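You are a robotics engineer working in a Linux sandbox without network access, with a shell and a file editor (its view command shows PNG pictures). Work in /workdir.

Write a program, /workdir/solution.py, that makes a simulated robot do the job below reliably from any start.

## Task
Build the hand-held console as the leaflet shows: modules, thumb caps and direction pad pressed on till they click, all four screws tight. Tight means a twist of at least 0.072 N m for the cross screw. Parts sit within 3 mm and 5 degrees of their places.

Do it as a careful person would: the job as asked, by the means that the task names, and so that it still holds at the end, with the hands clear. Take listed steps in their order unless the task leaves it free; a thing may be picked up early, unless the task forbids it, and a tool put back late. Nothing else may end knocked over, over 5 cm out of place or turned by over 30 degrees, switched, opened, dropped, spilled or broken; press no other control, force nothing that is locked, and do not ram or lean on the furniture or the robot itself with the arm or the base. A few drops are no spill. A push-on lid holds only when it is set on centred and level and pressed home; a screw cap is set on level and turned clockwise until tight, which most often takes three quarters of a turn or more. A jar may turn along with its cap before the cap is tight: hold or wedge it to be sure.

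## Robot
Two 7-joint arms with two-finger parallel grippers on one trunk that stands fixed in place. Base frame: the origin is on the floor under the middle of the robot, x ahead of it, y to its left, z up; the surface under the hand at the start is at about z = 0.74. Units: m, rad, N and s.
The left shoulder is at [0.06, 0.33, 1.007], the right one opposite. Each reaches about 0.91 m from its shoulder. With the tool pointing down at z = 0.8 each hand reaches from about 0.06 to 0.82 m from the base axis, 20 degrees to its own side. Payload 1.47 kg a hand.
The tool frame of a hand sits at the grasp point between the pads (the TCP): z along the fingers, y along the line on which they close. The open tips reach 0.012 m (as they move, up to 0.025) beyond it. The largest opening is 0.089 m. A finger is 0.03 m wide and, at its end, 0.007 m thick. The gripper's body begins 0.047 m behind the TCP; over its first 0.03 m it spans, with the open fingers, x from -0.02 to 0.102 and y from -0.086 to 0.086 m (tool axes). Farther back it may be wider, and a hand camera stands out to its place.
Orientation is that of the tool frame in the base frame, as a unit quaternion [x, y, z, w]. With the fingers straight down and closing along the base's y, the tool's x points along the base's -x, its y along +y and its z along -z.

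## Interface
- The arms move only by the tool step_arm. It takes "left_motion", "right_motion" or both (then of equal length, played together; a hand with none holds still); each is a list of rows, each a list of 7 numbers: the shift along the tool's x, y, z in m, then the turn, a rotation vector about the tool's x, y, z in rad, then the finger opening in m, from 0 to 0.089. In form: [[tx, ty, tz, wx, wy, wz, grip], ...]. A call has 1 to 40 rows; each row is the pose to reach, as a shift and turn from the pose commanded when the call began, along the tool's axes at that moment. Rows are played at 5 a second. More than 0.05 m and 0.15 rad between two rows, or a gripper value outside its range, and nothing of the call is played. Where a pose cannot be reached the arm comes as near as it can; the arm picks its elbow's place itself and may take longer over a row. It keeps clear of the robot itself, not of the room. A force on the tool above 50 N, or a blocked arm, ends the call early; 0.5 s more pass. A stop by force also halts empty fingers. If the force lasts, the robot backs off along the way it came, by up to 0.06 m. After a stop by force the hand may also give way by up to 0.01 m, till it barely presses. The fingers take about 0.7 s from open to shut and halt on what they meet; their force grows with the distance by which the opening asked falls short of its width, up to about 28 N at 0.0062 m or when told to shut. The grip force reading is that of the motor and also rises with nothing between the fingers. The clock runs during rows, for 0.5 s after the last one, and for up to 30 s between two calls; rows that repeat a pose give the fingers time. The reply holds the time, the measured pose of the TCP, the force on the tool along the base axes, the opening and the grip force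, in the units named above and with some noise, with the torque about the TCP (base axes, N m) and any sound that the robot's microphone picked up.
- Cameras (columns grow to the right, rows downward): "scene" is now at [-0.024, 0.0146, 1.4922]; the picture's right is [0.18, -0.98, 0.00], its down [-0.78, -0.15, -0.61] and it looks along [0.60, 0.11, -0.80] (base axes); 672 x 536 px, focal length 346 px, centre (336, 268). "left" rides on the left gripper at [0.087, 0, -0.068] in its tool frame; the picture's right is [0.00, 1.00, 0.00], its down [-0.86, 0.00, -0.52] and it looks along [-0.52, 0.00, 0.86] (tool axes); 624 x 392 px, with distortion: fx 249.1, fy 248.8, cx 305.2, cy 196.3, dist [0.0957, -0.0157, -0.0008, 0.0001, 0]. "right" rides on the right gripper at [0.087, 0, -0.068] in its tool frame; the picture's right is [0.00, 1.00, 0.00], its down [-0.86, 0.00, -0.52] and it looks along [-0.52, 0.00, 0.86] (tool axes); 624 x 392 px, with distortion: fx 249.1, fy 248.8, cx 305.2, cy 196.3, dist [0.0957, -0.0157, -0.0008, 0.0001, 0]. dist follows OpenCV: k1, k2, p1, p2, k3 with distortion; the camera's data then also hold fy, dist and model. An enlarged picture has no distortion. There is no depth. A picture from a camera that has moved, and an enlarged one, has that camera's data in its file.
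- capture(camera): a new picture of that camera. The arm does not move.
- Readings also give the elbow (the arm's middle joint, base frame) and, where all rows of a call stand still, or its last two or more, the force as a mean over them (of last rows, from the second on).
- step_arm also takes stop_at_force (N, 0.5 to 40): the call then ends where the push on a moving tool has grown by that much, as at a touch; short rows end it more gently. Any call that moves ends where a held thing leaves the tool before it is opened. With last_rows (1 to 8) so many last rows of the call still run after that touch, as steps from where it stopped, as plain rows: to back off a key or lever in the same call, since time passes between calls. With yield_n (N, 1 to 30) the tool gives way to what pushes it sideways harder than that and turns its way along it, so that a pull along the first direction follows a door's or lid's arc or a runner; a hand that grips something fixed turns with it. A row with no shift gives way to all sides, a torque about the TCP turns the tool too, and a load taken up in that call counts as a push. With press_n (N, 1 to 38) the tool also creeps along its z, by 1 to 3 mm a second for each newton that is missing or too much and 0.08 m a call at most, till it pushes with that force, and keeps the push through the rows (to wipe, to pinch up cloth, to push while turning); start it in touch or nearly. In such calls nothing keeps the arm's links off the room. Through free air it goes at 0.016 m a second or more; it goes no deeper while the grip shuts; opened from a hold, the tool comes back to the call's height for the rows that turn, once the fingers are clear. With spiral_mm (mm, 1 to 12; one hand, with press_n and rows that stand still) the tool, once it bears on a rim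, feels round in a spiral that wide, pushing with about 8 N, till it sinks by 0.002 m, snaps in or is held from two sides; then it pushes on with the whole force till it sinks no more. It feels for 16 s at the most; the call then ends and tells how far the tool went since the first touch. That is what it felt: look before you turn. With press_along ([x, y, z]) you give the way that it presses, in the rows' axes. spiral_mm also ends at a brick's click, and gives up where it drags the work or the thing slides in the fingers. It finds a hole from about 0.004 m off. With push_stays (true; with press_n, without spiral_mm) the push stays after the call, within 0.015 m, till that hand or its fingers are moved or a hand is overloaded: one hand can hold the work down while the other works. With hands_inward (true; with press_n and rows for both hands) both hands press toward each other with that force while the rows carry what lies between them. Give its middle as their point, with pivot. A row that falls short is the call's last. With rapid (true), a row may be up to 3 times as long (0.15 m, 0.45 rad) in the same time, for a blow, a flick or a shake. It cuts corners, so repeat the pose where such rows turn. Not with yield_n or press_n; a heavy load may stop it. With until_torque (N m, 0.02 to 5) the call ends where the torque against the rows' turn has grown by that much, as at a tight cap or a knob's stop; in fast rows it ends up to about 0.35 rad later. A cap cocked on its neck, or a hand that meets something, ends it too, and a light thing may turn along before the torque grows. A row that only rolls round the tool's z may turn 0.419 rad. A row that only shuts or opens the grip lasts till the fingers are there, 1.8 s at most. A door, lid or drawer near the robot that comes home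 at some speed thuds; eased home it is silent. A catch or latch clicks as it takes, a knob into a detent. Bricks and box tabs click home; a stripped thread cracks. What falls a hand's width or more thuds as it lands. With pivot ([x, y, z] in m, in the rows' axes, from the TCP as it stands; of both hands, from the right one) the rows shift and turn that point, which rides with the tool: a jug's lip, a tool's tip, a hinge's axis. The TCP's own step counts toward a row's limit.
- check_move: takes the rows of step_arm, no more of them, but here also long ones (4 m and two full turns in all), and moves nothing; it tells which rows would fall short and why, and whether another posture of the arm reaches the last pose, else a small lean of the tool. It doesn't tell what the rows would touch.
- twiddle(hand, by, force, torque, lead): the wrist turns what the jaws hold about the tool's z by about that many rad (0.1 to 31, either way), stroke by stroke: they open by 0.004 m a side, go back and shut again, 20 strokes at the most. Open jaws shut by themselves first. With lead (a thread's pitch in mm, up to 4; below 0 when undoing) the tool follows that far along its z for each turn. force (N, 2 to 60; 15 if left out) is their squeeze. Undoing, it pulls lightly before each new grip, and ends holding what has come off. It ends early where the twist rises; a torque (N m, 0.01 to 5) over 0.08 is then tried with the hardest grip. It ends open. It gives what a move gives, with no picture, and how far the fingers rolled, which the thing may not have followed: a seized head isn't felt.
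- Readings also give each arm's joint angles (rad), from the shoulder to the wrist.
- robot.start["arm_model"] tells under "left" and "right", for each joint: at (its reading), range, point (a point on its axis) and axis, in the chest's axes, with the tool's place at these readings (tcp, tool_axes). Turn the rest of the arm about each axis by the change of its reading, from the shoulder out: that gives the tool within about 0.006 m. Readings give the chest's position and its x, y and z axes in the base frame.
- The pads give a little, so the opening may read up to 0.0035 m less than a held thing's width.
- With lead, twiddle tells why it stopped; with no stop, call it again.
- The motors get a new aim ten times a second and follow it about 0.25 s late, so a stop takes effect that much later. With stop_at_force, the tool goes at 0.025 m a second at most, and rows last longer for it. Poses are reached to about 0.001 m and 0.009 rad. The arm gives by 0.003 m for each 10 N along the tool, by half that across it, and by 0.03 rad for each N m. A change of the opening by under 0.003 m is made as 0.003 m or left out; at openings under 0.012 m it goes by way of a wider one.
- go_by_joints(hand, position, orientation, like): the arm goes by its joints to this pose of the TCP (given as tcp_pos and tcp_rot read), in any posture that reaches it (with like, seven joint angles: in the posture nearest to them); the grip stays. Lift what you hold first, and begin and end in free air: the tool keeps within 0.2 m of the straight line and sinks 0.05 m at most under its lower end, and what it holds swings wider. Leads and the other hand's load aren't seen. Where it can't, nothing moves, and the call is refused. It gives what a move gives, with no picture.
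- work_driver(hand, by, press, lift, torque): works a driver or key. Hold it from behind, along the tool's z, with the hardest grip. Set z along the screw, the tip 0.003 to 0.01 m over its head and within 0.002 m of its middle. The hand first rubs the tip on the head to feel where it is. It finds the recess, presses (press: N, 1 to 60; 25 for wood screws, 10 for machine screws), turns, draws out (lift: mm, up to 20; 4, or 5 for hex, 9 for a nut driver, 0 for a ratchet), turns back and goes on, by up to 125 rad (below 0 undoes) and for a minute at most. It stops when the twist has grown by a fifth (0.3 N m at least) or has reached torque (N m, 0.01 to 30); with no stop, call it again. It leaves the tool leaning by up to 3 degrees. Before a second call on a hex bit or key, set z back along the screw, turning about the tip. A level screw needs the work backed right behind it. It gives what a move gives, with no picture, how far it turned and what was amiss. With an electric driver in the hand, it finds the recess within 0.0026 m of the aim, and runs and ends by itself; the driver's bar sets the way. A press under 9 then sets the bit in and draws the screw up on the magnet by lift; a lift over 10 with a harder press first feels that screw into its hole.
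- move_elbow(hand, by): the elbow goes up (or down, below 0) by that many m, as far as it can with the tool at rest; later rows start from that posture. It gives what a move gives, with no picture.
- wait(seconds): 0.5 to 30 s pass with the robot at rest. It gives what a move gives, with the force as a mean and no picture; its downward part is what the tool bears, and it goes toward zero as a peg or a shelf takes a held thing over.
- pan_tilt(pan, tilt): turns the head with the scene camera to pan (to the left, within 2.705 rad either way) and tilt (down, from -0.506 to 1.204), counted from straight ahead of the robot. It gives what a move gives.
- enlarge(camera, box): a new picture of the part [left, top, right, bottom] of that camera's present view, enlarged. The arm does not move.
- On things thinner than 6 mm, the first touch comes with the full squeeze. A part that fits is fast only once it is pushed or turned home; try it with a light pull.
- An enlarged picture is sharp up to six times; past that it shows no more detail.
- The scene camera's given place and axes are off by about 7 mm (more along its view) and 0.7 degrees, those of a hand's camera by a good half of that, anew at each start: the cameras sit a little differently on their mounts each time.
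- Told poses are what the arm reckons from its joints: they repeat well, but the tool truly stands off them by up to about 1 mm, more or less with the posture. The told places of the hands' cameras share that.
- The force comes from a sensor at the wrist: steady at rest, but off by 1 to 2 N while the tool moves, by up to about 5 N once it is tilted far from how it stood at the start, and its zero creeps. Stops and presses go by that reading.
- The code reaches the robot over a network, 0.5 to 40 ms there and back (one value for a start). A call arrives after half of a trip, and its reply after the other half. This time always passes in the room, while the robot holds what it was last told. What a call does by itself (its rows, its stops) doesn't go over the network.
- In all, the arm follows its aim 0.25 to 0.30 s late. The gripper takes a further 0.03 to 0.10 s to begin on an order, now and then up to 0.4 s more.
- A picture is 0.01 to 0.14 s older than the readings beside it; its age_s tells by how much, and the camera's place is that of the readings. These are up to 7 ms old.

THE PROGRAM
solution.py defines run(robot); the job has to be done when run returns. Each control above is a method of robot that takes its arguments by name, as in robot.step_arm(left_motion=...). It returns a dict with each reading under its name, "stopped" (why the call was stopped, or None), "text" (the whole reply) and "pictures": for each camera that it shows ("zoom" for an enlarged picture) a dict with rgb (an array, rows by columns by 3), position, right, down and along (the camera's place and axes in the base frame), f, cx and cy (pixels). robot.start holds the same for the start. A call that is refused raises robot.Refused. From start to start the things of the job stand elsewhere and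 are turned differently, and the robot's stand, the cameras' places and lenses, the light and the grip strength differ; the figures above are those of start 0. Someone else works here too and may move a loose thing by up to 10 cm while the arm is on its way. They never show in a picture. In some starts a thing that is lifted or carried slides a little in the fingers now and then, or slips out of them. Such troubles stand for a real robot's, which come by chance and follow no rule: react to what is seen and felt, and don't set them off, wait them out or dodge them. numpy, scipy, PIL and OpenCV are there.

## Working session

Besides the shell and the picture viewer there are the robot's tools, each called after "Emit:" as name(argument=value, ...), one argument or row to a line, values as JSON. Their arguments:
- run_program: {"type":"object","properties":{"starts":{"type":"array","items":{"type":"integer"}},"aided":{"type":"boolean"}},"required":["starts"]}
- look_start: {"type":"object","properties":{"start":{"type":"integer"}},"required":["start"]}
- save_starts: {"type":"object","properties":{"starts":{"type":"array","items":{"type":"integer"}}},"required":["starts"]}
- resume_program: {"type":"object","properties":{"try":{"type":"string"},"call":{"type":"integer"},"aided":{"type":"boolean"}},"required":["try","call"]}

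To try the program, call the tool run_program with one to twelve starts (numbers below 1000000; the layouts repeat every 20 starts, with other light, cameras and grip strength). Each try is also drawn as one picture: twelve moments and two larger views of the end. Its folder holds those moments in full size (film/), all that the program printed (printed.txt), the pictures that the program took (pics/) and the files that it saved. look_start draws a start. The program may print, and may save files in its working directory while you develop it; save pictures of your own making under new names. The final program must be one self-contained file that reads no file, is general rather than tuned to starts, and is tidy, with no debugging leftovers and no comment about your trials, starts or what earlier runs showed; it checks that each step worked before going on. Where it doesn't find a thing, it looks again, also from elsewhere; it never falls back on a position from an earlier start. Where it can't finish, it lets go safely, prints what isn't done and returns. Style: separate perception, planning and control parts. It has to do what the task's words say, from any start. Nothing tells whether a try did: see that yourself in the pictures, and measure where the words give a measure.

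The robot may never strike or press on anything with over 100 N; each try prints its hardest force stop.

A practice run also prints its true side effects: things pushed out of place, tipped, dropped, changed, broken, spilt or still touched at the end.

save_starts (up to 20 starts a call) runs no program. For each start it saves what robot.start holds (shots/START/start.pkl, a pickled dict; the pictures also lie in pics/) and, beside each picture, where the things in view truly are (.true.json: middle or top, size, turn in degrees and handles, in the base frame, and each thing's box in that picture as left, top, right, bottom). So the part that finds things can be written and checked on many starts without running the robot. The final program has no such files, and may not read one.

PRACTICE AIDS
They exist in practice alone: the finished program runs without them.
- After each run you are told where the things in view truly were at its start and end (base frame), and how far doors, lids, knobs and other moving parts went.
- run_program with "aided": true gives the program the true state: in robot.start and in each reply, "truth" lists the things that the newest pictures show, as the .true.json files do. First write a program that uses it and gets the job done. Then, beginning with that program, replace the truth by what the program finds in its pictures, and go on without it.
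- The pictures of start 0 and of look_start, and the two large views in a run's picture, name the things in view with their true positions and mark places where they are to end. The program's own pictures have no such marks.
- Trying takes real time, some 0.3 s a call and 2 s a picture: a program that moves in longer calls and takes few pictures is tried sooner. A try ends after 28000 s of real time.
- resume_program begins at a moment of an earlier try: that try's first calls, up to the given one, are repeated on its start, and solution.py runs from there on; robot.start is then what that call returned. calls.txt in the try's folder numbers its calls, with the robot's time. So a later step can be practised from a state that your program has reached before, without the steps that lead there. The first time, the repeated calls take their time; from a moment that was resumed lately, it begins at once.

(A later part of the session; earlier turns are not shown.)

```bash
cd /workdir; ./ln 071_start104 1398 1630 250 | grep -v "^>\|track\|settle_fit\|go_b"
```

```text
TASK 15 tighten a screw
 blade_fit [1234] q0.84 c0.07 tip moved [-0.5 0.35 -0.11]
 #1235 t1602 step l 1x[0.09 -1.13 0.89 -5.52 -1.99 2.72 0.] p [289.8 -122.3 984.8] F [-0.6 0.2 -1.2] M [-30. -100. -20.] w32.0 g28 
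 #1236 t1603 step l 2x[-0.02 -0.14 12.38 -0.9 -0.36 0.9 0.] sf5 p [289.9 -121.5 972.6] F [-0.4 -0.1 -0.9] M [10. -60. -20.] w32.0 g28 
 blade_fit [1239] q0.88 c0.08 tip moved [-0.01 -0. 0.]
 #1240 t1604 step l 2x[-1.6 0.97 1.58 5.33 4.57 -0.47 0.] sf6 p [289.6 -121.6 970.6] F [-0.3 -0.1 -1.] M [10. -50. -20.] w32.0 g28 
 #1241 t1605 step l 2x[0 0.] p [289.6 -121.6 970.8] F [-0.4 -0.2 -1.] M [30. -50. -20.] w32.0 g28 
 #1242 t1609 step l 34x[0.02 -0.01 20. 0. 0. 0. 0.] sf2 p [289.1 -122. 961.8] F [-0.4 -0.3 -0.8] M [40. -60. -10.] w32.0 g28 STOP17
 #1243 t1611 step l 6x[-0.06 0.06 -17. 0. 0. 0. 0.] p [288.8 -121.5 979.] F [-0.5 -0.2 -1.1] M [20. -50. -30.] w32.0 g28 
 #1244 t1612 step l 1x[-0.02 0.02 -6.26 0. 0. 0. 0.] p [288.6 -121.2 984.7] F [-0.4 -0.2 -0.9] M [20. -50. -20.] w32.0 g28 
 #1245 t1612 step l 1x[0.49 14.37 -4.73 3.36 3.71 29.77 0.] p [274.8 -127.1 990.2] F [-0.2 0.3 -0.7] M [-40. -20. -20.] w32.0 g28 
 blade_fit [1248] q0.92 c0.09 tip moved [0.09 -0.18 -0.]
 #1249 t1613 step l 1x[2.7 -1.09 4.39 -5.66 -8. -0.78 0.] p [277.7 -130.7 985.7] F [-0.6 0.1 -0.8] M [-30. -90. -20.] w32.0 g28 
 #1250 t1614 step l 1x[-1.74 -0. 6.69 -1.98 1.51 1.98 0.] sf5 p [276.3 -129.3 978.8] F [-0.6 -0.3 -1.1] M [30. -90. -20.] w32.0 g28 
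 blade_fit [1253] q0.84 c0.10 tip moved [-0.01 0.04 0.01]
 #1254 t1615 step l 2x[-0.04 0.12 2.59 0.43 0.61 -4.79 0.] sf6 p [276.5 -129.1 975.9] F [-0.4 -0.2 -1.1] M [40. -60. -20.] w32.0 g28 
 #1255 t1616 step l 2x[0 0.] p [276.5 -129.2 976.2] F [-0.5 -0.2 -1.1] M [30. -70. -20.] w32.0 g28 
 #1256 t1620 step l 26x[0.01 0. 15.47 0. 0. 0. 0.] sf2 p [276.6 -129.1 968.1] F [-0.6 0. 0.1] M [-10. -80. -20.] w32.0 g28 STOP17
head at 5.9
 #1257 t1621 step l 2x[-0.01 -0. -6. 0. 0. 0. 0.] p [276.5 -128.8 974.4] F [-0.5 -0.1 -1.] M [10. -60. -20.] w32.0 g28 
 #1258 t1624 step l 11x[0. 0. -0. 0. 0. -2353.19 0.] {'rapid': True} p [276.7 -131.9 974.4] F [-0.4 0.1 -1.1] M [-10. -50. -20.] w32.0 g28 
 #1259 t1632 step l 38x[0. 0. -0. 0. 0. 4712.39 0.] {pn7, ut0.06} p [279.8 -131.1 966.6] F [-1.1 0.9 6.1] M [230. 60. -20.] w32.0 g28 
 #1260 t1636 step l 18x[0. 0. -8.7 0. 0. -4712.39 0.] {'rapid': True} p [277.4 -131. 970.4] F [-0.3 -0.2 -0.9] M [20. -50. -20.] w32.0 g28 
 #1261 t1645 step l 38x[0. 0. -0. 0. 0. 4712.39 0.] {pn3.5, ut0.06} p [279. -131.4 966.2] F [-0.3 -0.5 1.] M [-50. -60. -10.] w32.0 g28 
 #1262 t1649 step l 18x[0. 0. -6.6 0. 0. -4712.39 0.] {'rapid': True} p [277.1 -130.9 971.6] F [-0.3 0. -1.1] M [0. -50. -20.] w32.0 g28 
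 #1263 t1658 step l 38x[0. 0. -0. 0. 0. 4712.39 0.] {pn3.5, ut0.06} p [279.2 -131.4 965.5] F [0.2 -0.6 0.3] M [-40. -50. -10.] w32.0 g28 
 #1264 t1662 step l 18x[0. 0. -6.6 0. 0. -4712.39 0.] {'rapid': True} p [277. -131.2 971.5] F [-0.6 -0.2 -1.3] M [20. -100. -10.] w32.0 g28 
 #1265 t1671 step l 38x[0. 0. -0. 0. 0. 4712.39 0.] {pn3.5, ut0.06} p [279.4 -130.3 969.1] F [-0.1 0.1 2.4] M [80. -50. -20.] w32.0 g28 
driven False 6.9 [1.76 0.15 179.3]
 #1266 t1672 step l 5x[0. 0. -3. 0. 0. -100. 0.] {} p [279.2 -130.1 970.8] F [-0.4 0.3 -0.9] M [-30. -60. -20.] w32.0 g28 
 #1267 t1674 step l 9x[0.1 -0.1 -25. 0. 0. 0. 0.] p [279.1 -130. 996.5] F [-0.3 -0.1 -1.] M [10. -40. -20.] w32.0 g28 
setback: the screw is not driven home
 blade_fit [1274] q0.79 c0.07 tip moved [1.58 0.27 0.01]
 #1275 t1681 step l 1x[-1.8 0.79 -0.18 3.11 0.9 1.15 0.] p [287. -120.2 985.4] F [-0.5 -0.2 -0.9] M [30. -80. -10.] w32.0 g28 
 #1276 t1682 step l 2x[0.02 -0.16 12.38 -1.45 -1.37 0.71 0.] sf5 p [287.2 -120.2 972.9] F [-0.4 -0.2 -0.8] M [30. -70. -10.] w32.0 g28 
 blade_fit [1279] q0.85 c0.09 tip moved [0.08 -0.03 -0.01]
 #1280 t1683 step l 2x[0.27 -0.44 2.1 -3.21 1.22 0.56 0.] sf6 p [288.3 -120.2 970.5] F [-0.2 0.3 -0.6] M [-40. -20. -20.] w32.0 g28 
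 #1281 t1684 step l 2x[0 0.] p [288.4 -120. 971.3] F [-0.4 0. -0.9] M [0. -60. -20.] w32.0 g28 
 #1282 t1687 step l 34x[0.01 -0.01 20. 0. 0. 0. 0.] sf2 p [288.7 -120.4 966.1] F [-0.4 -0.1 0.2] M [20. -60. -10.] w32.0 g28 STOP10
 #1283 t1688 step l 6x[-0.03 0.04 -17. 0. 0. 0. 0.] p [288.5 -120.4 983.8] F [-0.2 -0.1 -1.] M [20. -30. -20.] w32.0 g28 
 #1284 t1689 step l 1x[-0.01 0.01 -5.68 0. 0. 0. 0.] p [288.5 -120.6 988.5] F [-0.3 -0.1 -1.1] M [10. -50. -10.] w32.0 g28 
 #1285 t1690 step l 1x[0.61 14.61 -5.16 2.16 1.6 30.28 0.] p [274.7 -127.9 994.1] F [-0.4 -0.1 -0.9] M [10. -70. -20.] w32.0 g28 
 blade_fit [1288] q0.93 c0.09 tip moved [-1.63 -0.16 0.01]
 #1289 t1691 step l 1x[1.57 -0.24 4.73 -0.4 -1.41 0.16 0.] p [275.1 -128.8 989.5] F [-0.5 0. -0.9] M [0. -80. -20.] w32.0 g28 
 #1290 t1692 step l 1x[0.15 -0.23 7.19 -0.72 -0.61 -0.16 0.] sf5 p [275.6 -129.1 982.3] F [-0.4 -0.1 -0.7] M [10. -60. -20.] w32.0 g28 
 blade_fit [1293] q0.86 c0.09 tip moved [0.07 0.04 -0.]
 #1294 t1693 step l 2x[-0.01 -0.04 2.1 -1.04 -0.12 0.39 0.] sf6 p [276.9 -129.2 980.1] F [-0.4 -0.1 -0.9] M [20. -50. -10.] w32.0 g28 
 #1295 t1694 step l 2x[0 0.] p [276.8 -129.1 980.2] F [-0.3 0. -0.9] M [0. -40. -10.] w32.0 g28 
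 #1296 t1699 step l 26x[0. -0.01 15.4 0. 0. 0. 0.] sf2 p [276.7 -128.6 970.1] F [-0.2 -0.2 0.2] M [40. -90. -20.] w32.0 g28 STOP20
head at 3.8
 #1297 t1700 step l 2x[0. 0.02 -6. 0. 0. 0. 0.] p [276.8 -128.7 976.3] F [-0.6 -0.1 -1.1] M [20. -90. -30.] w32.0 g27 
 #1298 t1702 step l 11x[0. 0. -0. 0. 0. -2349.19 0.] {'rapid': True} p [276.3 -131.8 976.] F [-0.5 -0.1 -1.1] M [0. -70. -30.] w32.0 g28 
 #1299 t1713 step l 38x[0. 0. -0. 0. 0. 4712.39 0.] {pn7, ut0.06} p [279.2 -131.9 968.6] F [-0.9 1.3 6.4] M [210. 80. -10.] w32.0 g28 
 #1300 t1717 step l 18x[0. 0. -8.7 0. 0. -4712.39 0.] {'rapid': True} p [277.1 -132. 972.7] F [-0.5 -0.2 -0.9] M [20. -80. -20.] w32.0 g28 
 #1301 t1727 step l 38x[0. 0. -0. 0. 0. 4712.39 0.] {pn7, ut0.06} p [279.8 -132. 968.] F [-0.6 1.1 6.5] M [200. 90. -30.] w32.0 g28 
 #1302 t1731 step l 18x[0. 0. -8.7 0. 0. -4712.39 0.] {'rapid': True} p [275.9 -132. 973.] F [-0.7 0.3 -0.3] M [-60. -100. -30.] w32.0 g27 
 #1303 t1742 step l 38x[0. 0. -0. 0. 0. 4712.39 0.] {pn7, ut0.06} p [278.8 -131.8 969.7] F [-1. 0.9 6.3] M [320. 100. -10.] w32.0 g28 
driven False 3.4 [1.86 0.03 183.47]
 #1304 t1744 step l 5x[0. 0. -3. 0. 0. -100. 0.] {} p [278.8 -131.4 969.7] F [-0.3 0.3 2.5] M [70. -70. -30.] w32.0 g28 
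 #1305 t1746 step l 9x[0.05 0. -25. 0. 0. 0. 0.] p [279.3 -130.6 993.1] F [-0.3 -0.1 -1.2] M [10. -50. -20.] w32.0 g28 
setback: the screw is not driven home
 blade_fit [1312] q0.78 c0.07 tip moved [0.43 0.2 0.06]
 #1313 t1753 step l 1x[-0.1 0.35 0.24 -0.69 -0.88 1.16 0.] p [287.8 -121.7 989.] F [-0.4 0. -1.2] M [0. -70. -10.] w32.0 g28 
 #1314 t1754 step l 2x[0.14 -0.16 11.78 -0.27 -0.58 0.12 0.] sf5 p [288.7 -121.3 977.9] F [-0.2 -0.1 -0.7] M [-10. -40. -20.] w32.0 g28 
 blade_fit [1317] q0.86 c0.08 tip moved [0.06 -0.04 -0.01]
 #1318 t1755 step l 2x[0. -0.33 1.58 0.08 -0.21 1.04 0.] sf6 p [288.4 -120.8 976.5] F [-0.4 -0.2 -1.] M [30. -50. -30.] w32.0 g28 
 #1319 t1756 step l 2x[0 0.] p [288.4 -120.7 976.2] F [-0.3 -0.1 -0.9] M [10. -50. -20.] w32.0 g27 
 #1320 t1760 step l 34x[-0.01 0. 20. 0. 0. 0. 0.] sf2 p [288.6 -121.5 968.2] F [-0.3 -0.2 0.] M [20. -50. -20.] w32.0 g28 STOP16
 #1321 t1761 step l 6x[0.03 -0.01 -17. 0. 0. 0. 0.] p [288. -121.5 985.8] F [-0.1 -0.3 -1.] M [30. -20. -20.] w32.0 g28 
 #1322 t1762 step l 1x[0.01 -0. -5.96 0. 0. 0. 0.] p [288.1 -121.2 991.3] F [-0.3 0. -1.] M [0. -50. -30.] w32.0 g28 
 #1323 t1763 step l 1x[1.66 13.85 -4.79 -0.54 -1.51 29.47 0.] p [277.4 -130.4 996.2] F [-0.5 0. -0.9] M [-10. -80. -20.] w32.0 g28 
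 blade_fit [1326] q0.92 c0.09 tip moved [-0.46 -0.08 -0.02]
 #1327 t1764 step l 1x[-0.91 0.25 5.34 -2.51 5.94 -5.54 0.] p [276.7 -128.9 990.6] F [-0.5 -0.2 -1.] M [30. -90. -10.] w32.0 g28 
 #1328 t1765 step l 1x[0.35 0.12 6.79 -0.33 -1.17 3.06 0.] sf5 p [275.8 -129.3 983.9] F [-0.4 0.2 -0.9] M [-20. -50. -20.] w32.0 g28 
 blade_fit [1331] q0.92 c0.10 tip moved [0.02 0.03 -0.]
 #1332 t1766 step l 2x[-0.44 -0.1 2.36 1.02 -0.32 0.95 0.] sf6 p [276.1 -129.3 982.] F [-0.3 -0.2 -1.2] M [20. -50. -10.] w32.0 g28 
 #1333 t1767 step l 2x[0 0.] p [276.1 -129.2 982.1] F [-0.3 0. -1.1] M [0. -50. -10.] w32.0 g27 
 #1334 t1772 step l 28x[-0.01 -0. 16.35 0. 0. 0. 0.] sf2 p [276.3 -129. 970.8] F [-0.2 0.1 0.1] M [-10. -80. -10.] w32.0 g28 STOP21
head at 3.6
 #1335 t1773 step l 3x[0.01 0. -6. 0. 0. 0. 0.] p [276.1 -128.8 976.8] F [-0.4 -0.2 -1.1] M [40. -70. -20.] w32.0 g28 
 #1336 t1776 step l 11x[0. 0. -0. 0. 0. -2351.19 0.] {'rapid': True} p [276.5 -131.8 977.3] F [-0.2 0.2 -0.5] M [-60. -30. -30.] w32.0 g28 
 #1337 t1782 step l 38x[0. 0. -0. 0. 0. 4712.39 0.] {pn7, ut0.06} p [276. -128.7 969.4] F [-0.1 0. -0.4] M [30. -40. -20.] w32.0 g28 STOP22
 #1338 t1783 step l 4x[0. 0. 0. 0. 0. 40. 0.] {pn8, } p [276.5 -129.6 969.4] F [-1. 1.5 8.] M [300. 50. 10.] w32.0 g28 
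 #1339 t1784 step l 4x[-1.43 -0.34 -0. 0. 0. 40. 0.] {pn8, } p [276.9 -127.7 969.4] F [-0.9 0. 6.6] M [40. 40. 10.] w32.0 g28 
 #1340 t1786 step l 4x[-0.48 0.1 -0. 0. 0. 40. 0.] {pn8, } p [277.6 -128.4 969.3] F [-0.8 0.3 7.] M [60. 110. 60.] w32.0 g28 
 #1341 t1787 step l 4x[-0.65 0.35 -0. 0. 0. 40. 0.] {pn8, } p [277. -127.4 969.5] F [-0.4 -0.2 6.3] M [-30. -40. 80.] w32.0 g28 
 #1342 t1788 step l 4x[-0.1 -0.08 -0. 0. 0. 40. 0.] {pn8, } p [276.8 -128.1 969.4] F [-0.5 0.2 6.6] M [-40. -20. 100.] w32.0 g28 
 #1343 t1790 step l 4x[-0.09 0.01 -0. 0. 0. 40. 0.] {pn8, } p [276.2 -127.5 969.5] F [-0.5 -0.2 6.6] M [-50. -70. 110.] w32.0 g28 
twists [0. 40. 40. 90. 110. 130. 140.]
driven True 2.3 [1.9 -0.08 184.62]
 #1344 t1791 step l 5x[0. 0. -3. 0. 0. -100. 0.] {} p [276. -127.5 969.5] F [-0.2 -0.7 3.5] M [-150. -100. -30.] w32.0 g28 
 #1345 t1793 step l 9x[0.33 0.06 -25. 0. 0. 0. 0.] p [275.3 -126.6 991.3] F [-0.3 0.3 -1.2] M [-40. -50. -30.] w32.0 g28 
CHECKPOINT 15 call 1345
TASK 16 tighten a screw
 blade_fit [1349] q0.88 c0.08 tip moved [1.91 0.14 0.02]
 #1350 t1796 step l 1x[-3.09 1.28 -0.06 -0.81 -0.62 -1.35 0.] p [496.5 -97. 990.7] F [-0.3 -0.1 -1.] M [20. -40. -20.] w32.0 g28 
 #1351 t1797 step l 2x[-0.08 -0.3 14.01 -0.13 0.28 -1.02 0.] sf5 p [497.4 -96.2 977.5] F [-0.6 0.2 -0.8] M [-50. -90. -30.] w32.0 g28 
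 blade_fit [1354] q0.88 c0.07 tip moved [-0.05 -0.02 0.02]
 #1355 t1798 step l 2x[0.27 -0.23 1.47 -0.51 2.7 -0.19 0.] sf6 p [497.6 -96.5 975.] F [-0.3 0. -1.] M [-20. -50. -10.] w32.0 g28 
 #1356 t1799 step l 2x[0 0.] p [497.5 -96.5 975.] F [-0.4 0. -0.9] M [0. -60. -10.] w32.0 g28 
 #1357 t1801 step l 34x[0.01 -0. 20. 0. 0. 0. 0.] sf2 p [497.6 -96.7 972.3] F [-0.4 0. 0.2] M [0. -60. -10.] w32.0 g28 STOP9
 #1358 t1803 step l 6x[-0.07 -0.02 -17. 0. 0. 0. 0.] p [497.1 -96.3 989.3] F [-0.3 0. -1.2] M [-10. -60. -20.] w32.0 g28 
 #1359 t1804 step l 1x[-0.02 -0. -7.95 0. 0. 0. 0.] p [497.1 -96.2 997.4] F [-0.5 0.1 -1.1] M [-10. -70. -20.] w32.0 g28 
 #1360 t1805 step l 1x[3.69 -14.13 -2.91 -0.61 1.61 -20.43 0.] p [510.1 -89.2 1000.1] F [-0.4 0. -0.9] M [10. -70. -20.] w32.0 g28 
 blade_fit [1363] q0.93 c0.08 tip moved [-2.29 0.01 0.05]
 #1364 t1806 step l 1x[2.24 0.54 3.63 0.55 0.02 -0.16 0.] p [511.2 -91.1 996.9] F [-0.5 0.1 -0.8] M [-20. -70. -20.] w32.0 g27 
 #1365 t1807 step l 1x[-0.04 -0.03 8.72 0. -0.07 0.1 0.] sf5 p [511.6 -90.9 987.6] F [-0.5 0. -1.] M [0. -70. -20.] w32.0 g28 
 blade_fit [1368] q0.97 c0.09 tip moved [0.03 -0.08 0.03]
 #1369 t1808 step l 2x[0.04 -0.44 2.39 -0.56 -1.34 0.32 0.] sf6 p [511.2 -90.4 985.8] F [-0.5 0. -1.] M [0. -70. -20.] w32.0 g28 
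 #1370 t1809 step l 2x[0 0.] p [511. -90.6 985.4] F [-0.6 0.1 -1.] M [0. -80. -20.] w32.0 g28 
 #1371 t1812 step l 26x[-0.01 0. 15.26 0. 0. 0. 0.] sf2 p [511.2 -90.4 978.6] F [-0.5 0.3 0.4] M [60. -60. -10.] w32.0 g28 STOP16
head at 7.0
 #1372 t1813 step l 2x[0.01 -0.02 -6. 0. 0. 0. 0.] p [511.5 -90.8 984.2] F [-0.4 0.1 -1.1] M [-20. -70. -20.] w32.0 g27 
 #1373 t1816 step l 11x[0. 0. -0. 0. 0. -2353.19 0.] {'rapid': True} p [512.4 -92.8 984.2] F [-0.6 0.4 -0.9] M [-50. -70. -10.] w32.0 g28 
 #1374 t1824 step l 38x[0. 0. -0. 0. 0. 4712.39 0.] {pn7, ut0.06} p [513.6 -91.8 977.] F [-1.4 1.1 6.9] M [160. 100. -10.] w32.0 g28 
 #1375 t1829 step l 18x[0. 0. -8.7 0. 0. -4712.39 0.] {'rapid': True} p [512.8 -92.5 980.9] F [-0.1 0.2 -1.] M [-30. -20. -10.] w32.0 g28 
 #1376 t1838 step l 38x[0. 0. -0. 0. 0. 4712.39 0.] {pn3.5, ut0.06} p [514.8 -91. 976.4] F [0.4 0.5 0.4] M [90. -130. 0.] w32.0 g28 
 #1377 t1842 step l 18x[0. 0. -6.6 0. 0. -4712.39 0.] {'rapid': True} p [512.7 -92.3 983.3] F [-0.6 0. -1.1] M [-10. -90. -10.] w32.0 g28 
 #1378 t1850 step l 38x[0. 0. -0. 0. 0. 4712.39 0.] {pn3.5, ut0.06} p [514.4 -90.2 976.] F [-0.1 0. 0.7] M [-10. 10. -20.] w32.0 g28 
 #1379 t1854 step l 18x[0. 0. -6.6 0. 0. -4712.39 0.] {'rapid': True} p [512.8 -92.4 981.9] F [-0.8 0. -1.6] M [10. -110. -10.] w32.0 g28 
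 #1380 t1862 step l 38x[0. 0. -0. 0. 0. 4712.39 0.] {pn3.5, ut0.06} p [514.1 -89.7 975.2] F [-0.3 -0.3 2.9] M [-50. 70. -40.] w32.0 g28 
 #1381 t1866 step l 18x[0. 0. -6.6 0. 0. -4712.39 0.] {'rapid': True} p [512.2 -92.5 980.7] F [-0.1 0.1 -1.] M [-30. -30. -20.] w32.0 g28 
 #1382 t1876 step l 38x[0. 0. -0. 0. 0. 4712.39 0.] {pn3.5, ut0.06} p [513.6 -91.1 974.6] F [-0.7 0.3 2.8] M [150. -80. -10.] w32.0 g28 
 #1383 t1880 step l 18x[0. 0. -6.6 0. 0. -4712.39 0.] {'rapid': True} p [513.1 -92.5 980.3] F [0.4 0. -0.8] M [10. 50. -10.] w32.0 g28 
 #1384 t1888 step l 38x[0. 0. -0. 0. 0. 4712.39 0.] {pn3.5, ut0.06} p [514.3 -91.6 974.3] F [-0.5 0.8 2.7] M [110. -70. -10.] w32.0 g28 
 #1385 t1892 step l 18x[0. 0. -6.6 0. 0. -4712.39 0.] {'rapid': True} p [511.9 -92.1 979.6] F [-0.4 0.1 -1.3] M [-10. -60. -20.] w32.0 g28 
 #1386 t1903 step l 38x[0. 0. -0. 0. 0. 4712.39 0.] {pn3.5, ut0.06} p [513.7 -91.8 975.6] F [0.3 0.1 3.3] M [70. -100. -10.] w32.0 g28 
driven False 4.0 [1.51 -0.12 190.54]
 #1387 t1905 step l 5x[0. 0. -3. 0. 0. -100. 0.] {} p [514.8 -91.3 977.7] F [-0.3 -0.2 -1.4] M [40. -50. -10.] w32.0 g28 
 #1388 t1907 step l 9x[0. 0.03 -25. 0. 0. 0. 0.] p [514.1 -91.8 1002.8] F [-0.4 -0.1 -1.4] M [20. -70. -20.] w32.0 g28 
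setback: the screw is not driven home
 blade_fit [1394] q0.87 c0.07 tip moved [-0.32 0.1 0.02]
 #1395 t1913 step l 1x[0.08 0.83 -0.11 0.87 -0.34 0.35 0.] p [500. -98.2 996.7] F [-0.3 -0.1 -1.4] M [0. -40. -10.] w32.0 g28 
 #1396 t1914 step l 2x[0.06 0.14 13.96 0.6 -0.82 -0.14 0.] sf5 p [499.4 -98.5 982.8] F [-0.2 -0.1 -1.2] M [20. -30. -20.] w32.0 g28 
 blade_fit [1399] q0.84 c0.06 tip moved [-0.03 0.01 0.02]
 #1400 t1915 step l 2x[-0.25 0.35 2.09 -1.04 1.34 -0.83 0.] sf6 p [499.4 -98.1 980.3] F [-0.1 -0.2 -1.3] M [30. -20. -10.] w32.0 g28 
 #1401 t1916 step l 2x[0 0.] p [499.4 -98.1 980.4] F [-0.2 -0.2 -1.2] M [30. -30. -10.] w32.0 g27 
 #1402 t1920 step l 34x[-0. -0. 20. 0. 0. 0. 0.] sf2 p [499.2 -99.3 974.5] F [-0.3 -0.3 -0.1] M [60. -60. -10.] w32.0 g28 STOP14
 #1403 t1921 step l 6x[0.01 0.01 -17. 0. 0. 0. 0.] p [499.3 -98.9 991.8] F [-0.2 -0.3 -1.4] M [40. -30. -20.] w32.0 g28 
 #1404 t1922 step l 1x[0. 0. -7.55 0. 0. 0. 0.] p [498.9 -98.9 999.] F [-0.3 -0.1 -1.4] M [20. -50. -20.] w32.0 g28 
 #1405 t1923 step l 1x[3.54 -14.33 -3.32 0.32 -0.51 -23.77 0.] p [511.1 -91.1 1002.6] F [-0.4 -0.3 -1.3] M [40. -60. -10.] w32.0 g28 
 blade_fit [1408] q0.96 c0.08 tip moved [-1.04 -0.05 0.02]
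 #1409 t1924 step l 1x[0.91 0.38 3.06 -0.87 0.24 0.58 0.] p [511.8 -91.9 999.7] F [-0.4 -0.1 -1.1] M [20. -50. -10.] w32.0 g28 
 #1410 t1925 step l 1x[0.06 0.01 8.82 -0.22 0.01 0.71 0.] sf5 p [512. -91.9 991.] F [-0.3 -0.1 -1.] M [10. -40. -20.] w32.0 g28 
 blade_fit [1413] q0.96 c0.08 tip moved [0.02 -0.05 0.02]
 #1414 t1926 step l 2x[0.13 -0.38 2.41 1.72 -1.16 0.38 0.] sf6 p [512.1 -91.9 988.] F [-0.4 -0.2 -1.2] M [30. -60. -20.] w32.0 g28 
 #1415 t1927 step l 2x[0 0.] p [512.1 -91.9 988.4] F [-0.4 -0.3 -1.3] M [30. -60. -20.] w32.0 g28 
 #1416 t1932 step l 26x[0. -0. 15.22 0. 0. 0. 0.] sf2 p [512.1 -91.2 977.] F [-0.5 0.3 -0.2] M [120. -50. -10.] w32.0 g28 STOP23
head at 2.3
 #1417 t1933 step l 3x[-0.01 -0. -6. 0. 0. 0. 0.] p [512.3 -91.3 983.2] F [-0.4 0. -1.2] M [-10. -60. -20.] w32.0 g28 
 #1418 t1936 step l 11x[0. 0. -0. 0. 0. -2353.19 0.] {'rapid': True} p [512.7 -92.5 983.6] F [-0.6 -0.6 -0.6] M [70. -80. -20.] w32.0 g28 
 #1419 t1944 step l 38x[0. 0. -0. 0. 0. 4712.39 0.] {pn7, ut0.06} p [513.2 -92.7 975.5] F [-0.3 -0.4 -0.4] M [30. -80. -20.] w32.0 g28 STOP30
 #1420 t1945 step l 4x[0. 0. 0. 0. 0. 40. 0.] {pn8, } p [513.5 -92.9 975.4] F [-1.5 0.8 7.6] M [220. 170. 40.] w32.0 g27 
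 #1421 t1947 step l 4x[-0.26 1.14 0. 0. 0. 40. 0.] {pn8, } p [513.1 -92.4 975.4] F [-0.8 0.2 7.2] M [110. 90. 60.] w32.0 g28 
 #1422 t1948 step l 4x[0.09 0.69 0. 0. 0. 40. 0.] {pn8, } p [511.8 -92.8 975.5] F [-0.4 0.1 7.1] M [90. 0. 60.] w32.0 g27 
 #1423 t1949 step l 4x[0.05 0.33 -0. 0. 0. 40. 0.] {pn8, } p [511.9 -92.8 975.5] F [-0.4 0.2 7.1] M [70. 10. 80.] w32.0 g28 
 #1424 t1951 step l 4x[0.15 0.33 -0. 0. 0. 40. 0.] {pn8, } p [511.3 -92.4 975.5] F [-0.3 0.1 7.2] M [70. 0. 100.] w32.0 g28 
 #1425 t1952 step l 4x[0.15 0.28 -0. 0. 0. 40. 0.] {pn8, } p [511.7 -91.8 975.4] F [-0.1 -0.1 7.] M [40. -100. 120.] w32.0 g28 
twists [0. 60. 80. 80. 100. 120. 140.]
driven True 0.7 [0.14 -0.12 193.22]
 #1426 t1953 step l 5x[0. 0. -3. 0. 0. -100. 0.] {} p [510.1 -92.8 975.3] F [0.6 -0.5 2.8] M [-10. -190. -10.] w32.0 g28 
 #1427 t1956 step l 9x[-0.28 -0.28 -25. 0. 0. 0. 0.] p [510.9 -92. 996.7] F [-0.3 -0.3 -1.3] M [40. -40. -20.] w32.0 g28 
CHECKPOINT 16 call 1427
TASK 17 put the screwdriver back
```

```bash
cd /workdir; grep -l "crack" runs/*/log.txt; ./ln 071_start108 1466 1602 200 | grep -v "^>\|track\|settle_fit\|go_b\|blade_fit" | grep "pn\|rapid\|twists\|driven\|head"; ./ln 071_start107 1271 1356 200 | grep "pn\|rapid\|twists\|driven\|head"
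```

```text
head at 4.0
 #1287 t1774 step l 11x[0. 0. -0. 0. 0. -2346.19 0.] {'rapid': True} p [271.3 -117.4 978.3] F [-0.7 1. -0.6] M [-120. -110. -20.] w32.0 g27 
 #1288 t1782 step l 38x[0. 0. -0. 0. 0. 4712.39 0.] {pn7, ut0.06} p [260.2 -125.7 970.8] F [-1.2 1.4 5.6] M [80. -20. -20.] w32.0 g28 
 #1289 t1787 step l 18x[0. 0. -8.7 0. 0. -4712.39 0.] {'rapid': True} p [272. -119.2 976.4] F [-0.6 0.4 -0.6] M [-50. -90. -30.] w32.0 g28 
 #1290 t1796 step l 38x[0. 0. -0. 0. 0. 4712.39 0.] {pn7, ut0.06} p [260.1 -125.9 970.4] F [-1.5 1.6 6.8] M [50. 60. 0.] w32.0 g28 
 #1291 t1800 step l 18x[0. 0. -8.7 0. 0. -4712.39 0.] {'rapid': True} p [271. -118.5 975.1] F [-0.3 1. -0.5] M [-140. -50. -20.] w32.0 g28 
 #1292 t1812 step l 38x[0. 0. -0. 0. 0. 4712.39 0.] {pn7, ut0.06} p [260.3 -125.8 969.6] F [-1.3 1.4 5.6] M [70. -20. -10.] w32.0 g28 
 #1293 t1816 step l 18x[0. 0. -8.7 0. 0. -4712.39 0.] {'rapid': True} p [271.4 -119.3 974.3] F [-0.5 0.4 -0.8] M [-50. -90. -30.] w32.0 g28 
 #1294 t1825 step l 38x[0. 0. -0. 0. 0. 4712.39 0.] {pn7, ut0.06} p [259.5 -125. 969.1] F [-1.5 1.5 6.7] M [100. -40. 0.] w32.0 g27 
 #1295 t1830 step l 18x[0. 0. -8.7 0. 0. -4712.39 0.] {'rapid': True} p [272.1 -118.6 974.2] F [-0.6 -1. -0.6] M [-280. -200. -10.] w32.0 g28 
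 #1296 t1835 step l 38x[0. 0. -0. 0. 0. 4712.39 0.] {pn7, ut0.06} p [271.3 -138.2 973.] F [-0.3 -0.2 0.8] M [-270. -70. -20.] w32.0 g28 STOP24
 #1297 t1837 step l 4x[0. 0. 0. 0. 0. 40. 0.] {pn8, } p [271.4 -139.1 972.9] F [-0.7 0.5 6.9] M [0. 50. 0.] w32.0 g27 
 #1298 t1838 step l 4x[-0.56 0.57 0. 0. 0. 40. 0.] {pn8, } p [270.7 -138.1 973.] F [-0.9 0.4 6.8] M [-30. -20. 50.] w32.0 g28 
 #1299 t1839 step l 4x[-0.39 0.33 0. 0. 0. 40. 0.] {pn8, } p [269.1 -137.4 972.9] F [-0.8 0.3 6.9] M [-180. -160. 80.] w32.0 g28 
 #1300 t1841 step l 4x[0.25 -0.19 -0. 0. 0. 40. 0.] {pn8, } p [270.1 -138.1 973.2] F [-0.7 0.5 6.7] M [-100. -130. 80.] w32.0 g28 
 #1301 t1842 step l 4x[-0.08 -0.08 0. 0. 0. 40. 0.] {pn8, } p [269. -137.1 972.9] F [-1.2 0.2 6.9] M [-110. -120. 120.] w32.0 g27 
 #1302 t1843 step l 4x[-0.04 -0.04 -0. 0. 0. 40. 0.] {pn8, } p [268. -137.2 973.1] F [-0.8 0.3 6.7] M [-120. -120. 120.] w32.0 g28 
twists [0. 20. 70. 100. 100. 140. 140.]
driven True 4.4 [-9.45 0.53 185.29]
setback: the screw is not driven home
 head [2.19 -2.44 3.78 5.37 -3.89 -2.98] 10
head at 2.1
 #1358 t1888 step l 11x[0. 0. -0. 0. 0. -2354.19 0.] {'rapid': True} p [270.5 -114.8 982.3] F [-1.2 0.4 -0.2] M [-60. -140. -30.] w32.0 g28 
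 #1359 t1892 step l 38x[0. 0. -0. 0. 0. 4712.39 0.] {pn7, ut0.06} p [279.2 -126.7 977.6] F [-0.5 0.2 0.5] M [-70. -120. -20.] w32.0 g27 STOP15
 #1360 t1893 step l 4x[0. 0. 0. 0. 0. 40. 0.] {pn8, } p [279.5 -127.7 977.6] F [-1. 2. 7.6] M [130. 90. -30.] w32.0 g28 
 #1361 t1895 step l 4x[-1.02 -0.62 0. 0. 0. 40. 0.] {pn8, } p [278.7 -128.3 977.7] F [0. 1.2 6.6] M [110. -70. 0.] w32.0 g28 
 #1362 t1896 step l 4x[-0.4 -0.62 0. 0. 0. 40. 0.] {pn8, } p [277.9 -128.5 977.7] F [-0.1 0.6 7.4] M [140. -40. 180.] w32.0 g28 
 #1363 t1897 step l 4x[-0.56 -0.7 -0. 0. 0. 40. 0.] {pn8, } p [278. -128.3 977.7] F [0.1 0.8 7.1] M [-120. -40. 190.] w32.0 g28 
twists [0. 0. 30. 210. 220.]
driven True 3.7 [-11.36 0.53 191.7]
setback: the screw is not driven home
 head [2.19 -2.44 3.78 5.37 -3.89 -2.98] 10
head at 1.8
 #1421 t1946 step l 11x[0. 0. -0. 0. 0. -2353.19 0.] {'rapid': True} p [267.3 -113.1 985.] F [-0.4 0.1 -0.6] M [0. -30. -10.] w32.0 g28 
 #1422 t1950 step l 38x[0. 0. -0. 0. 0. 4712.39 0.] {pn7, ut0.06} p [276.6 -126.9 977.7] F [-0.6 0.7 1.] M [-40. -50. -20.] w32.0 g28 STOP17
 #1423 t1951 step l 4x[0. 0. 0. 0. 0. 40. 0.] {pn8, } p [276.7 -128.4 977.8] F [-0.6 1.5 6.1] M [160. 110. -10.] w32.0 g28 
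 #1424 t1952 step l 4x[-0.74 -0.42 0. 0. 0. 40. 0.] {pn8, } p [276.3 -128.9 977.5] F [-0.6 1.4 6.7] M [120. 20. 40.] w32.0 g28 
 #1425 t1954 step l 4x[-0.36 -0.37 0. 0. 0. 40. 0.] {pn8, } p [276.1 -129. 977.5] F [-0.4 1.2 7.6] M [90. 70. 240.] w32.0 g28 
twists [0. 0. 50. 250.]
driven True 0.6 [-11.6 0.58 194.47]
head at 6.0
 #1111 t1442 step l 11x[0. 0. -0. 0. 0. -2459.19 0.] {'rapid': True} p [319.9 193.2 978.] F [1.2 -1.3 -2.2] M [180. 170. -20.] w33.2 g23 
 #1112 t1450 step l 38x[0. 0. -0. 0. 0. 4712.39 0.] {pn7, ut0.06} p [314.8 177.1 970.3] F [-0.2 -0.6 5.] M [230. 390. 0.] w33.2 g22 
 #1113 t1455 step l 18x[0. 0. -8.7 0. 0. -4712.39 0.] {'rapid': True} p [321.1 193.2 974.5] F [1.2 -1. -2.1] M [150. 150. -30.] w33.2 g23 
 #1114 t1466 step l 38x[0. 0. -0. 0. 0. 4712.39 0.] {pn3.5, ut0.06} p [313.8 178.3 969.5] F [0.4 -1.7 2.2] M [50. 100. -20.] w33.2 g23 
 #1115 t1470 step l 18x[0. 0. -6.6 0. 0. -4712.39 0.] {'rapid': True} p [320.9 192.7 974.1] F [0.9 -1.3 -2.1] M [180. 130. -10.] w33.2 g23 
 #1116 t1478 step l 38x[0. 0. -0. 0. 0. 4712.39 0.] {pn3.5, ut0.06} p [314.9 178.4 969.] F [0.3 -1.2 2.] M [100. 210. -30.] w33.2 g23 
 #1117 t1482 step l 18x[0. 0. -6.6 0. 0. -4712.39 0.] {'rapid': True} p [320.2 194.1 973.6] F [1. -1.2 -2.2] M [170. 110. -20.] w33.2 g23 
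 #1118 t1492 step l 38x[0. 0. -0. 0. 0. 4712.39 0.] {pn3.5, ut0.06} p [314.8 178.1 968.4] F [-0.1 -1.3 3.4] M [180. 280. 0.] w33.2 g23 
 #1119 t1496 step l 18x[0. 0. -6.6 0. 0. -4712.39 0.] {'rapid': True} p [321.3 193.3 973.1] F [1.1 -1.2 -2.5] M [150. 150. 0.] w33.2 g23 
 #1120 t1505 step l 38x[0. 0. -0. 0. 0. 4712.39 0.] {pn3.5, ut0.06} p [313.9 178.2 968.] F [0.9 -1.1 4.] M [210. 330. 0.] w33.2 g23 
 #1121 t1509 step l 18x[0. 0. -6.6 0. 0. -4712.39 0.] {'rapid': True} p [321.1 193.5 973.2] F [1.5 -0.6 -1.9] M [110. 200. -20.] w33.2 g24 
 #1122 t1518 step l 38x[0. 0. -0. 0. 0. 4712.39 0.] {pn7, ut0.06} p [314.6 177.6 967.3] F [-0.5 -1.2 4.7] M [240. 360. 10.] w33.2 g23 
 #1123 t1522 step l 18x[0. 0. -8.7 0. 0. -4712.39 0.] {'rapid': True} p [320.7 192.9 972.1] F [0.9 -1.3 -2.2] M [190. 130. -10.] w33.2 g23 
 #1124 t1531 step l 38x[0. 0. -0. 0. 0. 4712.39 0.] {pn7, ut0.06} p [314.5 177.3 966.7] F [-0.8 -1.1 6.5] M [290. 440. 10.] w33.2 g23 
 #1125 t1536 step l 18x[0. 0. -8.7 0. 0. -4712.39 0.] {'rapid': True} p [321. 193.9 971.5] F [1.4 -1.4 -1.7] M [20. 330. -30.] w33.2 g23 
 #1126 t1543 step l 38x[0. 0. -0. 0. 0. 4712.39 0.] {pn7, ut0.06} p [324.4 170.2 970.] F [1.2 -1.3 -0.7] M [140. 160. -10.] w33.2 g23 STOP33
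 #1127 t1545 step l 4x[0. 0. 0. 0. 0. 40. 0.] {pn8, } p [324.6 169.8 969.9] F [0.1 -1. 7.9] M [340. 420. 10.] w33.2 g23 
 #1128 t1546 step l 4x[-0.37 1.13 0. 0. 0. 40. 0.] {pn8, } p [324.4 169.6 969.6] F [0.2 -1.3 7.7] M [330. 360. 60.] w33.2 g23 
 #1129 t1547 step l 4x[-0.36 0.9 0. 0. 0. 40. 0.] {pn8, } p [323.2 171. 969.6] F [0.6 -1.8 7.3] M [150. 300. 60.] w33.2 g23 
 #1130 t1549 step l 4x[0.28 0.45 0. 0. 0. 40. 0.] {pn8, } p [322.1 171.3 969.9] F [0.7 -1.1 7.1] M [230. 270. 70.] w33.2 g23 
 #1131 t1550 step l 4x[-0.04 0.45 0. 0. 0. 40. 0.] {pn8, } p [321.7 170.7 969.8] F [1.2 -1.5 6.9] M [230. 140. 70.] w33.2 g23 
 #1132 t1551 step l 4x[-0.23 -0.03 -0. 0. 0. 40. 0.] {pn8, } p [321.2 171.5 969.9] F [0.9 -1.4 6.9] M [200. 200. 100.] w33.2 g23 
 #1133 t1553 step l 4x[-0.02 0.14 0. 0. 0. 40. 0.] {pn8, } p [320.4 171.6 969.9] F [1. -1.2 6.6] M [200. 160. 80.] w33.2 g23 
 #1134 t1554 step l 4x[-0.09 0. -0. 0. 0. 40. 0.] {pn8, } p [319.8 172.6 969.9] F [1.2 -1.5 6.7] M [160. 160. 30.] w33.2 g23 
 #1135 t1555 step l 4x[0.05 -0.08 0. 0. 0. 40. 0.] {pn8, } p [319.3 173. 969.9] F [0.7 -1.7 7.3] M [170. 210. 130.] w33.2 g23 
 #1136 t1557 step l 4x[0.12 0.11 0. 0. 0. 40. 0.] {pn8, } p [318.7 172.6 969.8] F [1. -1.4 7.1] M [150. 210. 130.] w33.2 g23 
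twists [0. 30. 80. 80. 90. 90. 120. 100. 50. 150. 150.]
driven True 4.0 [-11.61 0.16 183.29]
setback: the screw is not driven home
 head [1.47 3.08 2.51 -8.46 -1.59 -0.92] 10
head at 1.8
 #1188 t1602 step l 11x[0. 0. -0. 0. 0. -2370.19 0.] {'rapid': True} p [317.5 199.3 979.] F [0.9 -1. -1.9] M [120. 100. -20.] w33.2 g22 
 #1189 t1605 step l 38x[0. 0. -0. 0. 0. 4712.39 0.] {pn7, ut0.06} p [334.7 197.6 972.] F [1.9 -1.1 -0.5] M [230. 250. -10.] w33.2 g23 STOP13
 #1190 t1606 step l 4x[0. 0. 0. 0. 0. 40. 0.] {pn8, } p [334.7 196.6 972.1] F [0.3 0.1 8.4] M [240. 440. -40.] w33.2 g23 
 #1191 t1607 step l 4x[-0.5 -1.35 0. 0. 0. 40. 0.] {pn8, } p [335. 196.8 972.1] F [0.6 -0.4 7.6] M [80. 340. 0.] w33.2 g23 
 #1192 t1609 step l 4x[-0.76 -0.6 0. 0. 0. 40. 0.] {pn8, } p [334.3 196.3 972.1] F [1.3 0.1 7.3] M [150. 200. 0.] w33.2 g24 
 #1193 t1610 step l 4x[-0.19 -0.37 -0. 0. 0. 40. 0.] {pn8, } p [334. 195.4 972.] F [1.9 -0.1 7.3] M [220. 90. 220.] w33.2 g23 
twists [0. -20. 20. 20. 240.]
driven True 0.6 [-16.53 0.19 188.27]
```

```bash
cd /workdir; for s in 103 104 105 108; do echo == $s; grep -n -B3 "slipped" runs/071_start$s/log.txt | cut -c1-330 | grep -v "^--"| grep -v "^[0-9]*-> "; done; ./ev 071_start102 200 170 | sed -n '/TASK 5/,/TASK 7/p'
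```

```text
== 103
510-  #413 t485 r0.9 step l 4x[ 0.01  0.02 -6.    0.    0.    0.   24.  ] {'stop_at_force': 8} p [605.5 504.7 792.4] F [ 0.1  0.2 -0.8] M [-40.  30.  10.] w32.0 g21  
512-  #414 t486 r0.8 step l 4x[  0.07   0.21 -59.85   0.     0.     0.    24.  ]  p [605.9 505.5 852.8] F [0.3 0.4 0.3] M [-40.  50.  10.] w23.8 g0 stopped in row 4 (left hand): the held thing left the tool; the commanded pose is now the measured one STOP:stopped in row 4 (left hand): the held thing left the tool; the commanded 
513:setback: the front shell slipped out of the fingers
== 104
291-  #246 t281 r0.8 step l 5x[ -0.07   0.17 -60.26   0.     0.     0.    52.  ]  p [ 362.4 -260.8  831.1] F [-0.6 -0.1 -0.4] M [  20. -100.  -10.] w60.0 g27  
293-  #247 t282 r1.0 go_b l [ 1.    0.63  0.03  1.55 -0.02  0.96 -0.82]  p [ 380.3 -197.9  837. ] F [2.  1.2 1.5] M [-120.  230.  -30.] w52.0 g0 stopped (left hand): the held thing left the tool; the commanded pose is now the measured one STOP:stopped (left hand): the held thing left the tool; the commanded pose is now the measu
294:setback: the battery slipped out of the fingers
413-  #353 t397 r0.9 step l 3x[ 1.54 -0.14 -5.8   0.    0.    0.   20.6 ] {'stop_at_force': 8} p [562.3 270.8 787.8] F [-0.7  0.  -0.4] M [ 50. -60.  10.] w28.7 g27  
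415-  #354 t399 r0.8 step l 5x[ 15.35  -1.44 -58.02   0.     0.     0.    20.6 ]  p [562.9 271.1 840.4] F [-0.6 -0.3  0.2] M [ 60. -90.  10.] w18.0 g0 stopped in row 5 (left hand): the held thing left the tool; the commanded pose is now the measured one STOP:stopped in row 5 (left hand): the held thing left the tool; the command
416:setback: the main board slipped out of the fingers
660-    track main board [565, 566, 567] (396.0 -116.4 752.7 yaw -148.0 tilt 0.5) q0.92 s95  moved [ 1.09  0.19  0.55 -4.75  7.02 16.58]
661-  #568 t685 r1.1 step l 3x[ 60.13  -0.73   1.09  -7.62  -4.39 -20.12  50.  ]  p [ 397.  -116.2  828.8] F [-0.6 -0.6  0.1] M [ 90. -80. -20.] w58.0 g27  
662-  #569 t687 r1.6 step l 3x[-0.07  0.09 25.19 -0.59  0.51  0.22 50.  ] {'stop_at_force': 5} p [ 398.5 -116.4  805.9] F [-0.5 -0.4  0.9] M [ 70. -90. -20.] w50.3 g0 stopped in row 3 (left hand): the held thing left the tool; the commanded pose is now the measured one STOP:stopped in row 3 (left hand): the held thing left the t
663:setback: the screen slipped out of the fingers
723-  #632 t751 r0.8 step r 3x[  0.06   2.62 -30.01   0.     0.     0.    50.  ]  p [ 396.5 -117.5  833.3] F [ 0.2  0.1 -0.9] M [-20.  20. -10.] w58.0 g27  
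725-  #633 t753 r1.3 go_b r [ 0.99  0.29 -0.02  2.09  0.    0.76 -0.08]  p [342.7  84.2 830.5] F [ 0.2  0.2 -0.5] M [-20.  20. -10.] w50.0 g0 stopped (right hand): the held thing left the tool; the commanded pose is now the measured one STOP:stopped (right hand): the held thing left the tool; the commanded pose is now the measur
726:setback: the screen slipped out of the fingers
775-  #678 t820 r0.9 step r 5x[  0.3    0.09 -61.1    0.     0.     0.    50.  ]  p [336.3  89.4 830.4] F [-0.3 -0.3 -1.1] M [ 40. -40. -10.] w58.0 g27  
777-  #679 t822 r3.2 go_b r [ 0.59 -0.13  0.03  2.62  0.01  0.65 -0.01]  p [ 353.6 -119.5  834.4] F [ 0.1 -0.6 -0.9] M [60. 20.  0.] w50.3 g0 stopped (right hand): the held thing left the tool; the commanded pose is now the measured one STOP:stopped (right hand): the held thing left the tool; the commanded pose is now the measur
778:setback: the screen slipped out of the fingers
== 105
261-  #212 t266 r0.9 step r 5x[ -0.18  -0.11 -61.76   0.     0.     0.    52.  ]  p [ 605.5 -229.2  831.9] F [-0.2  0.  -0.2] M [ 10. -20.   0.] w60.0 g22  
263-  #213 t268 r1.0 go_b r [ 0.24  0.42  0.06  1.89 -0.03  0.83 -2.09]  p [ 585.8 -171.   832.3] F [0.6 4.3 0.3] M [-450.  130.  -10.] w51.7 g0 stopped (right hand): the held thing left the tool; the commanded pose is now the measured one STOP:stopped (right hand): the held thing left the tool; the commanded pose is now the mea
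264:setback: the battery slipped out of the fingers
555-  #457 t596 r0.6 step l 3x[ 0.01  0.01 -6.    0.    0.    0.   50.  ] {'stop_at_force': 8} p [751.5 195.4 782.1] F [-0.3  0.  -0.6] M [  0. -50. -10.] w58.0 g20  
557-  #458 t597 r0.7 step l 4x[  0.11   0.09 -46.76   0.     0.     0.    50.  ]  p [751.  195.9 827.8] F [-0.3  0.  -0.1] M [  0. -40. -10.] w49.6 g0 stopped in row 4 (left hand): the held thing left the tool; the commanded pose is now the measured one STOP:stopped in row 4 (left hand): the held thing left the tool; the command
558:setback: the screen slipped out of the fingers
608-    settle_fit main board [501, 502, 507, 508, 509] (415.8 107.8 752.2 yaw -4.0 tilt 0.2) q0.84 s92  moved [ 0.02  0.   -0.   -0.54 -1.09 -0.14]
610-  #510 t658 r0.3 step l 2x[ 0.  0.  0.  0.  0.  0. 50.]  p [415.9 106.7 803.3] F [-0.2 -0.2  0. ] M [ 30. -30.   0.] w49.6 g0 stopped in row 1 (left hand): the held thing left the tool; the commanded pose is now the measured one STOP:stopped in row 1 (left hand): the held thing left the tool; the commanded pose is now the me
611:setback: the screen slipped out of the fingers
1042-  #866 t1070 r1.2 step r 5x[  0.08  16.04 -58.26   0.     0.     0.    19.  ]  p [ 782.8 -305.1  838.9] F [0.5 0.  0.5] M [  0.  60. -10.] w28.7 g0  
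1043-  #867 t1071 r0.6 step r 2x[0. 0. 0. 0. 0. 0. 0.]  p [ 782.8 -304.9  839.2] F [0.3 0.  0.5] M [ 10.  50. -10.] w0.0 g22  
1044:setback: the screwdriver slipped out of the fingers
== 108
575-    held_fit front shell [471, 472] (221.8 -19.1 809.5 yaw 87.2 tilt 0.3) q0.96 s220  moved [-0.31  0.13  0.22 -4.84  3.36 -1.77]
576-    track back shell [473, 474] (321.7 -23.9 740.1 yaw 87.6 tilt 0.1) q0.88 s66  moved [-0.26 -0.26  0.38  2.18 -0.64  3.06]
577-  #475 t564 r1.3 step l 4x[  0.71 -99.99   3.72  -4.9   -6.48  -4.03  24.  ]  p [360.6 -24.6 853. ] F [-0.1  0.2 -0.3] M [-30. -10.   0.] w21.5 g0 stopped in row 4 (left hand): the held thing left the tool; the commanded pose is now the measured one STOP:stopped in row 4 (left hand): the held thing left the tool; the command
578:setback: the front shell slipped out of the fingers
819-  #710 t837 r1.0 go_b r [ 0.61  0.58  0.01  1.6   0.2   1.32 -1.53]  p [456.6   8.3 839.5] F [-0.3 -0.4  0.7] M [ 50. -60. -50.] w9.2 g28  
820-  #711 t838 r0.8 go_b r [ 0.63  0.66 -0.    1.49  0.3   1.48 -1.72]  p [430.9  26.2 839.1] F [0.6 0.  0.1] M [-20.  70. -40.] w0.0 g22 stopped (right hand): the held thing left the tool; the commanded pose is now the measured one STOP:stopped (right hand): the held thing left the tool; the commanded pose is now the measured 
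821:setback: the screw slipped out of the fingers
302:TASK 5 fit the amplifier module
307:> find_on_bench amplifier module [366s]
313: best_turn amplifier module [245] (625.6 48.4 738.7 yaw -100.2 tilt 0.2) q0.53 s58 rating 0.53
314:> look_over_bench [372s]
330: best_turn amplifier module [266] (625.0 48.9 739.5 yaw -100.0 tilt 0.2) q0.40 s43 rating 0.40
331:> look_over_bench [399s]
347: best_turn amplifier module [285] (625.7 49.8 738.7 yaw -100.0 tilt 0.2) q0.28 s31 rating 0.28
348:> look_over_bench [420s]
376:> find_fallen amplifier module [460s]
433: RT amplifier module [391..] (615.1 48.4 757.0 yaw -99.5 tilt 95.3) q0.42 s276 rating 0.42
439: RT amplifier module [400..] (615.6 43.4 760.2 yaw -99.5 tilt 90.5) q0.41 s324 rating 0.41
441:setback: no amplifier module is to be seen
453:> find_on_bench amplifier module [568s]
459: best_turn amplifier module [416] (625.9 48.1 738.4 yaw 80.0 tilt 0.1) q0.98 s106 rating 0.98
460:> to_seat way 1.15 left w7 gcost 0.00 to (450.4 77.9 753.7 yaw -22.4 tilt 0.3)
505:CHECKPOINT 5 call 459
506:TASK 6 fit the processor module
511:> find_on_bench processor module [618s]
520: best_turn processor module [466] (525.9 -262.8 739.6 yaw 144.1 tilt 0.2) q0.98 s142 rating 0.98
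521:> to_seat way 0.26 right w20 gcost 0.00 to (395.2 99.5 754.2 yaw -22.7 tilt 0.0)
540:setback: the processor module slipped out of the fingers
560: RT processor module [489..] (533.6 -169.2 738.2 yaw -154.5 tilt 1.2) q0.76 s606 rating 0.76
566: RT processor module [498..] (533.6 -169.0 738.5 yaw -154.5 tilt 0.2) q0.78 s540 rating 0.78
567:> to_seat way 0.20 right w20 gcost 0.00 to (396.4 100.2 755.0 yaw -22.6 tilt 0.0)
612:CHECKPOINT 6 call 549
613:TASK 7 fit the screen
```

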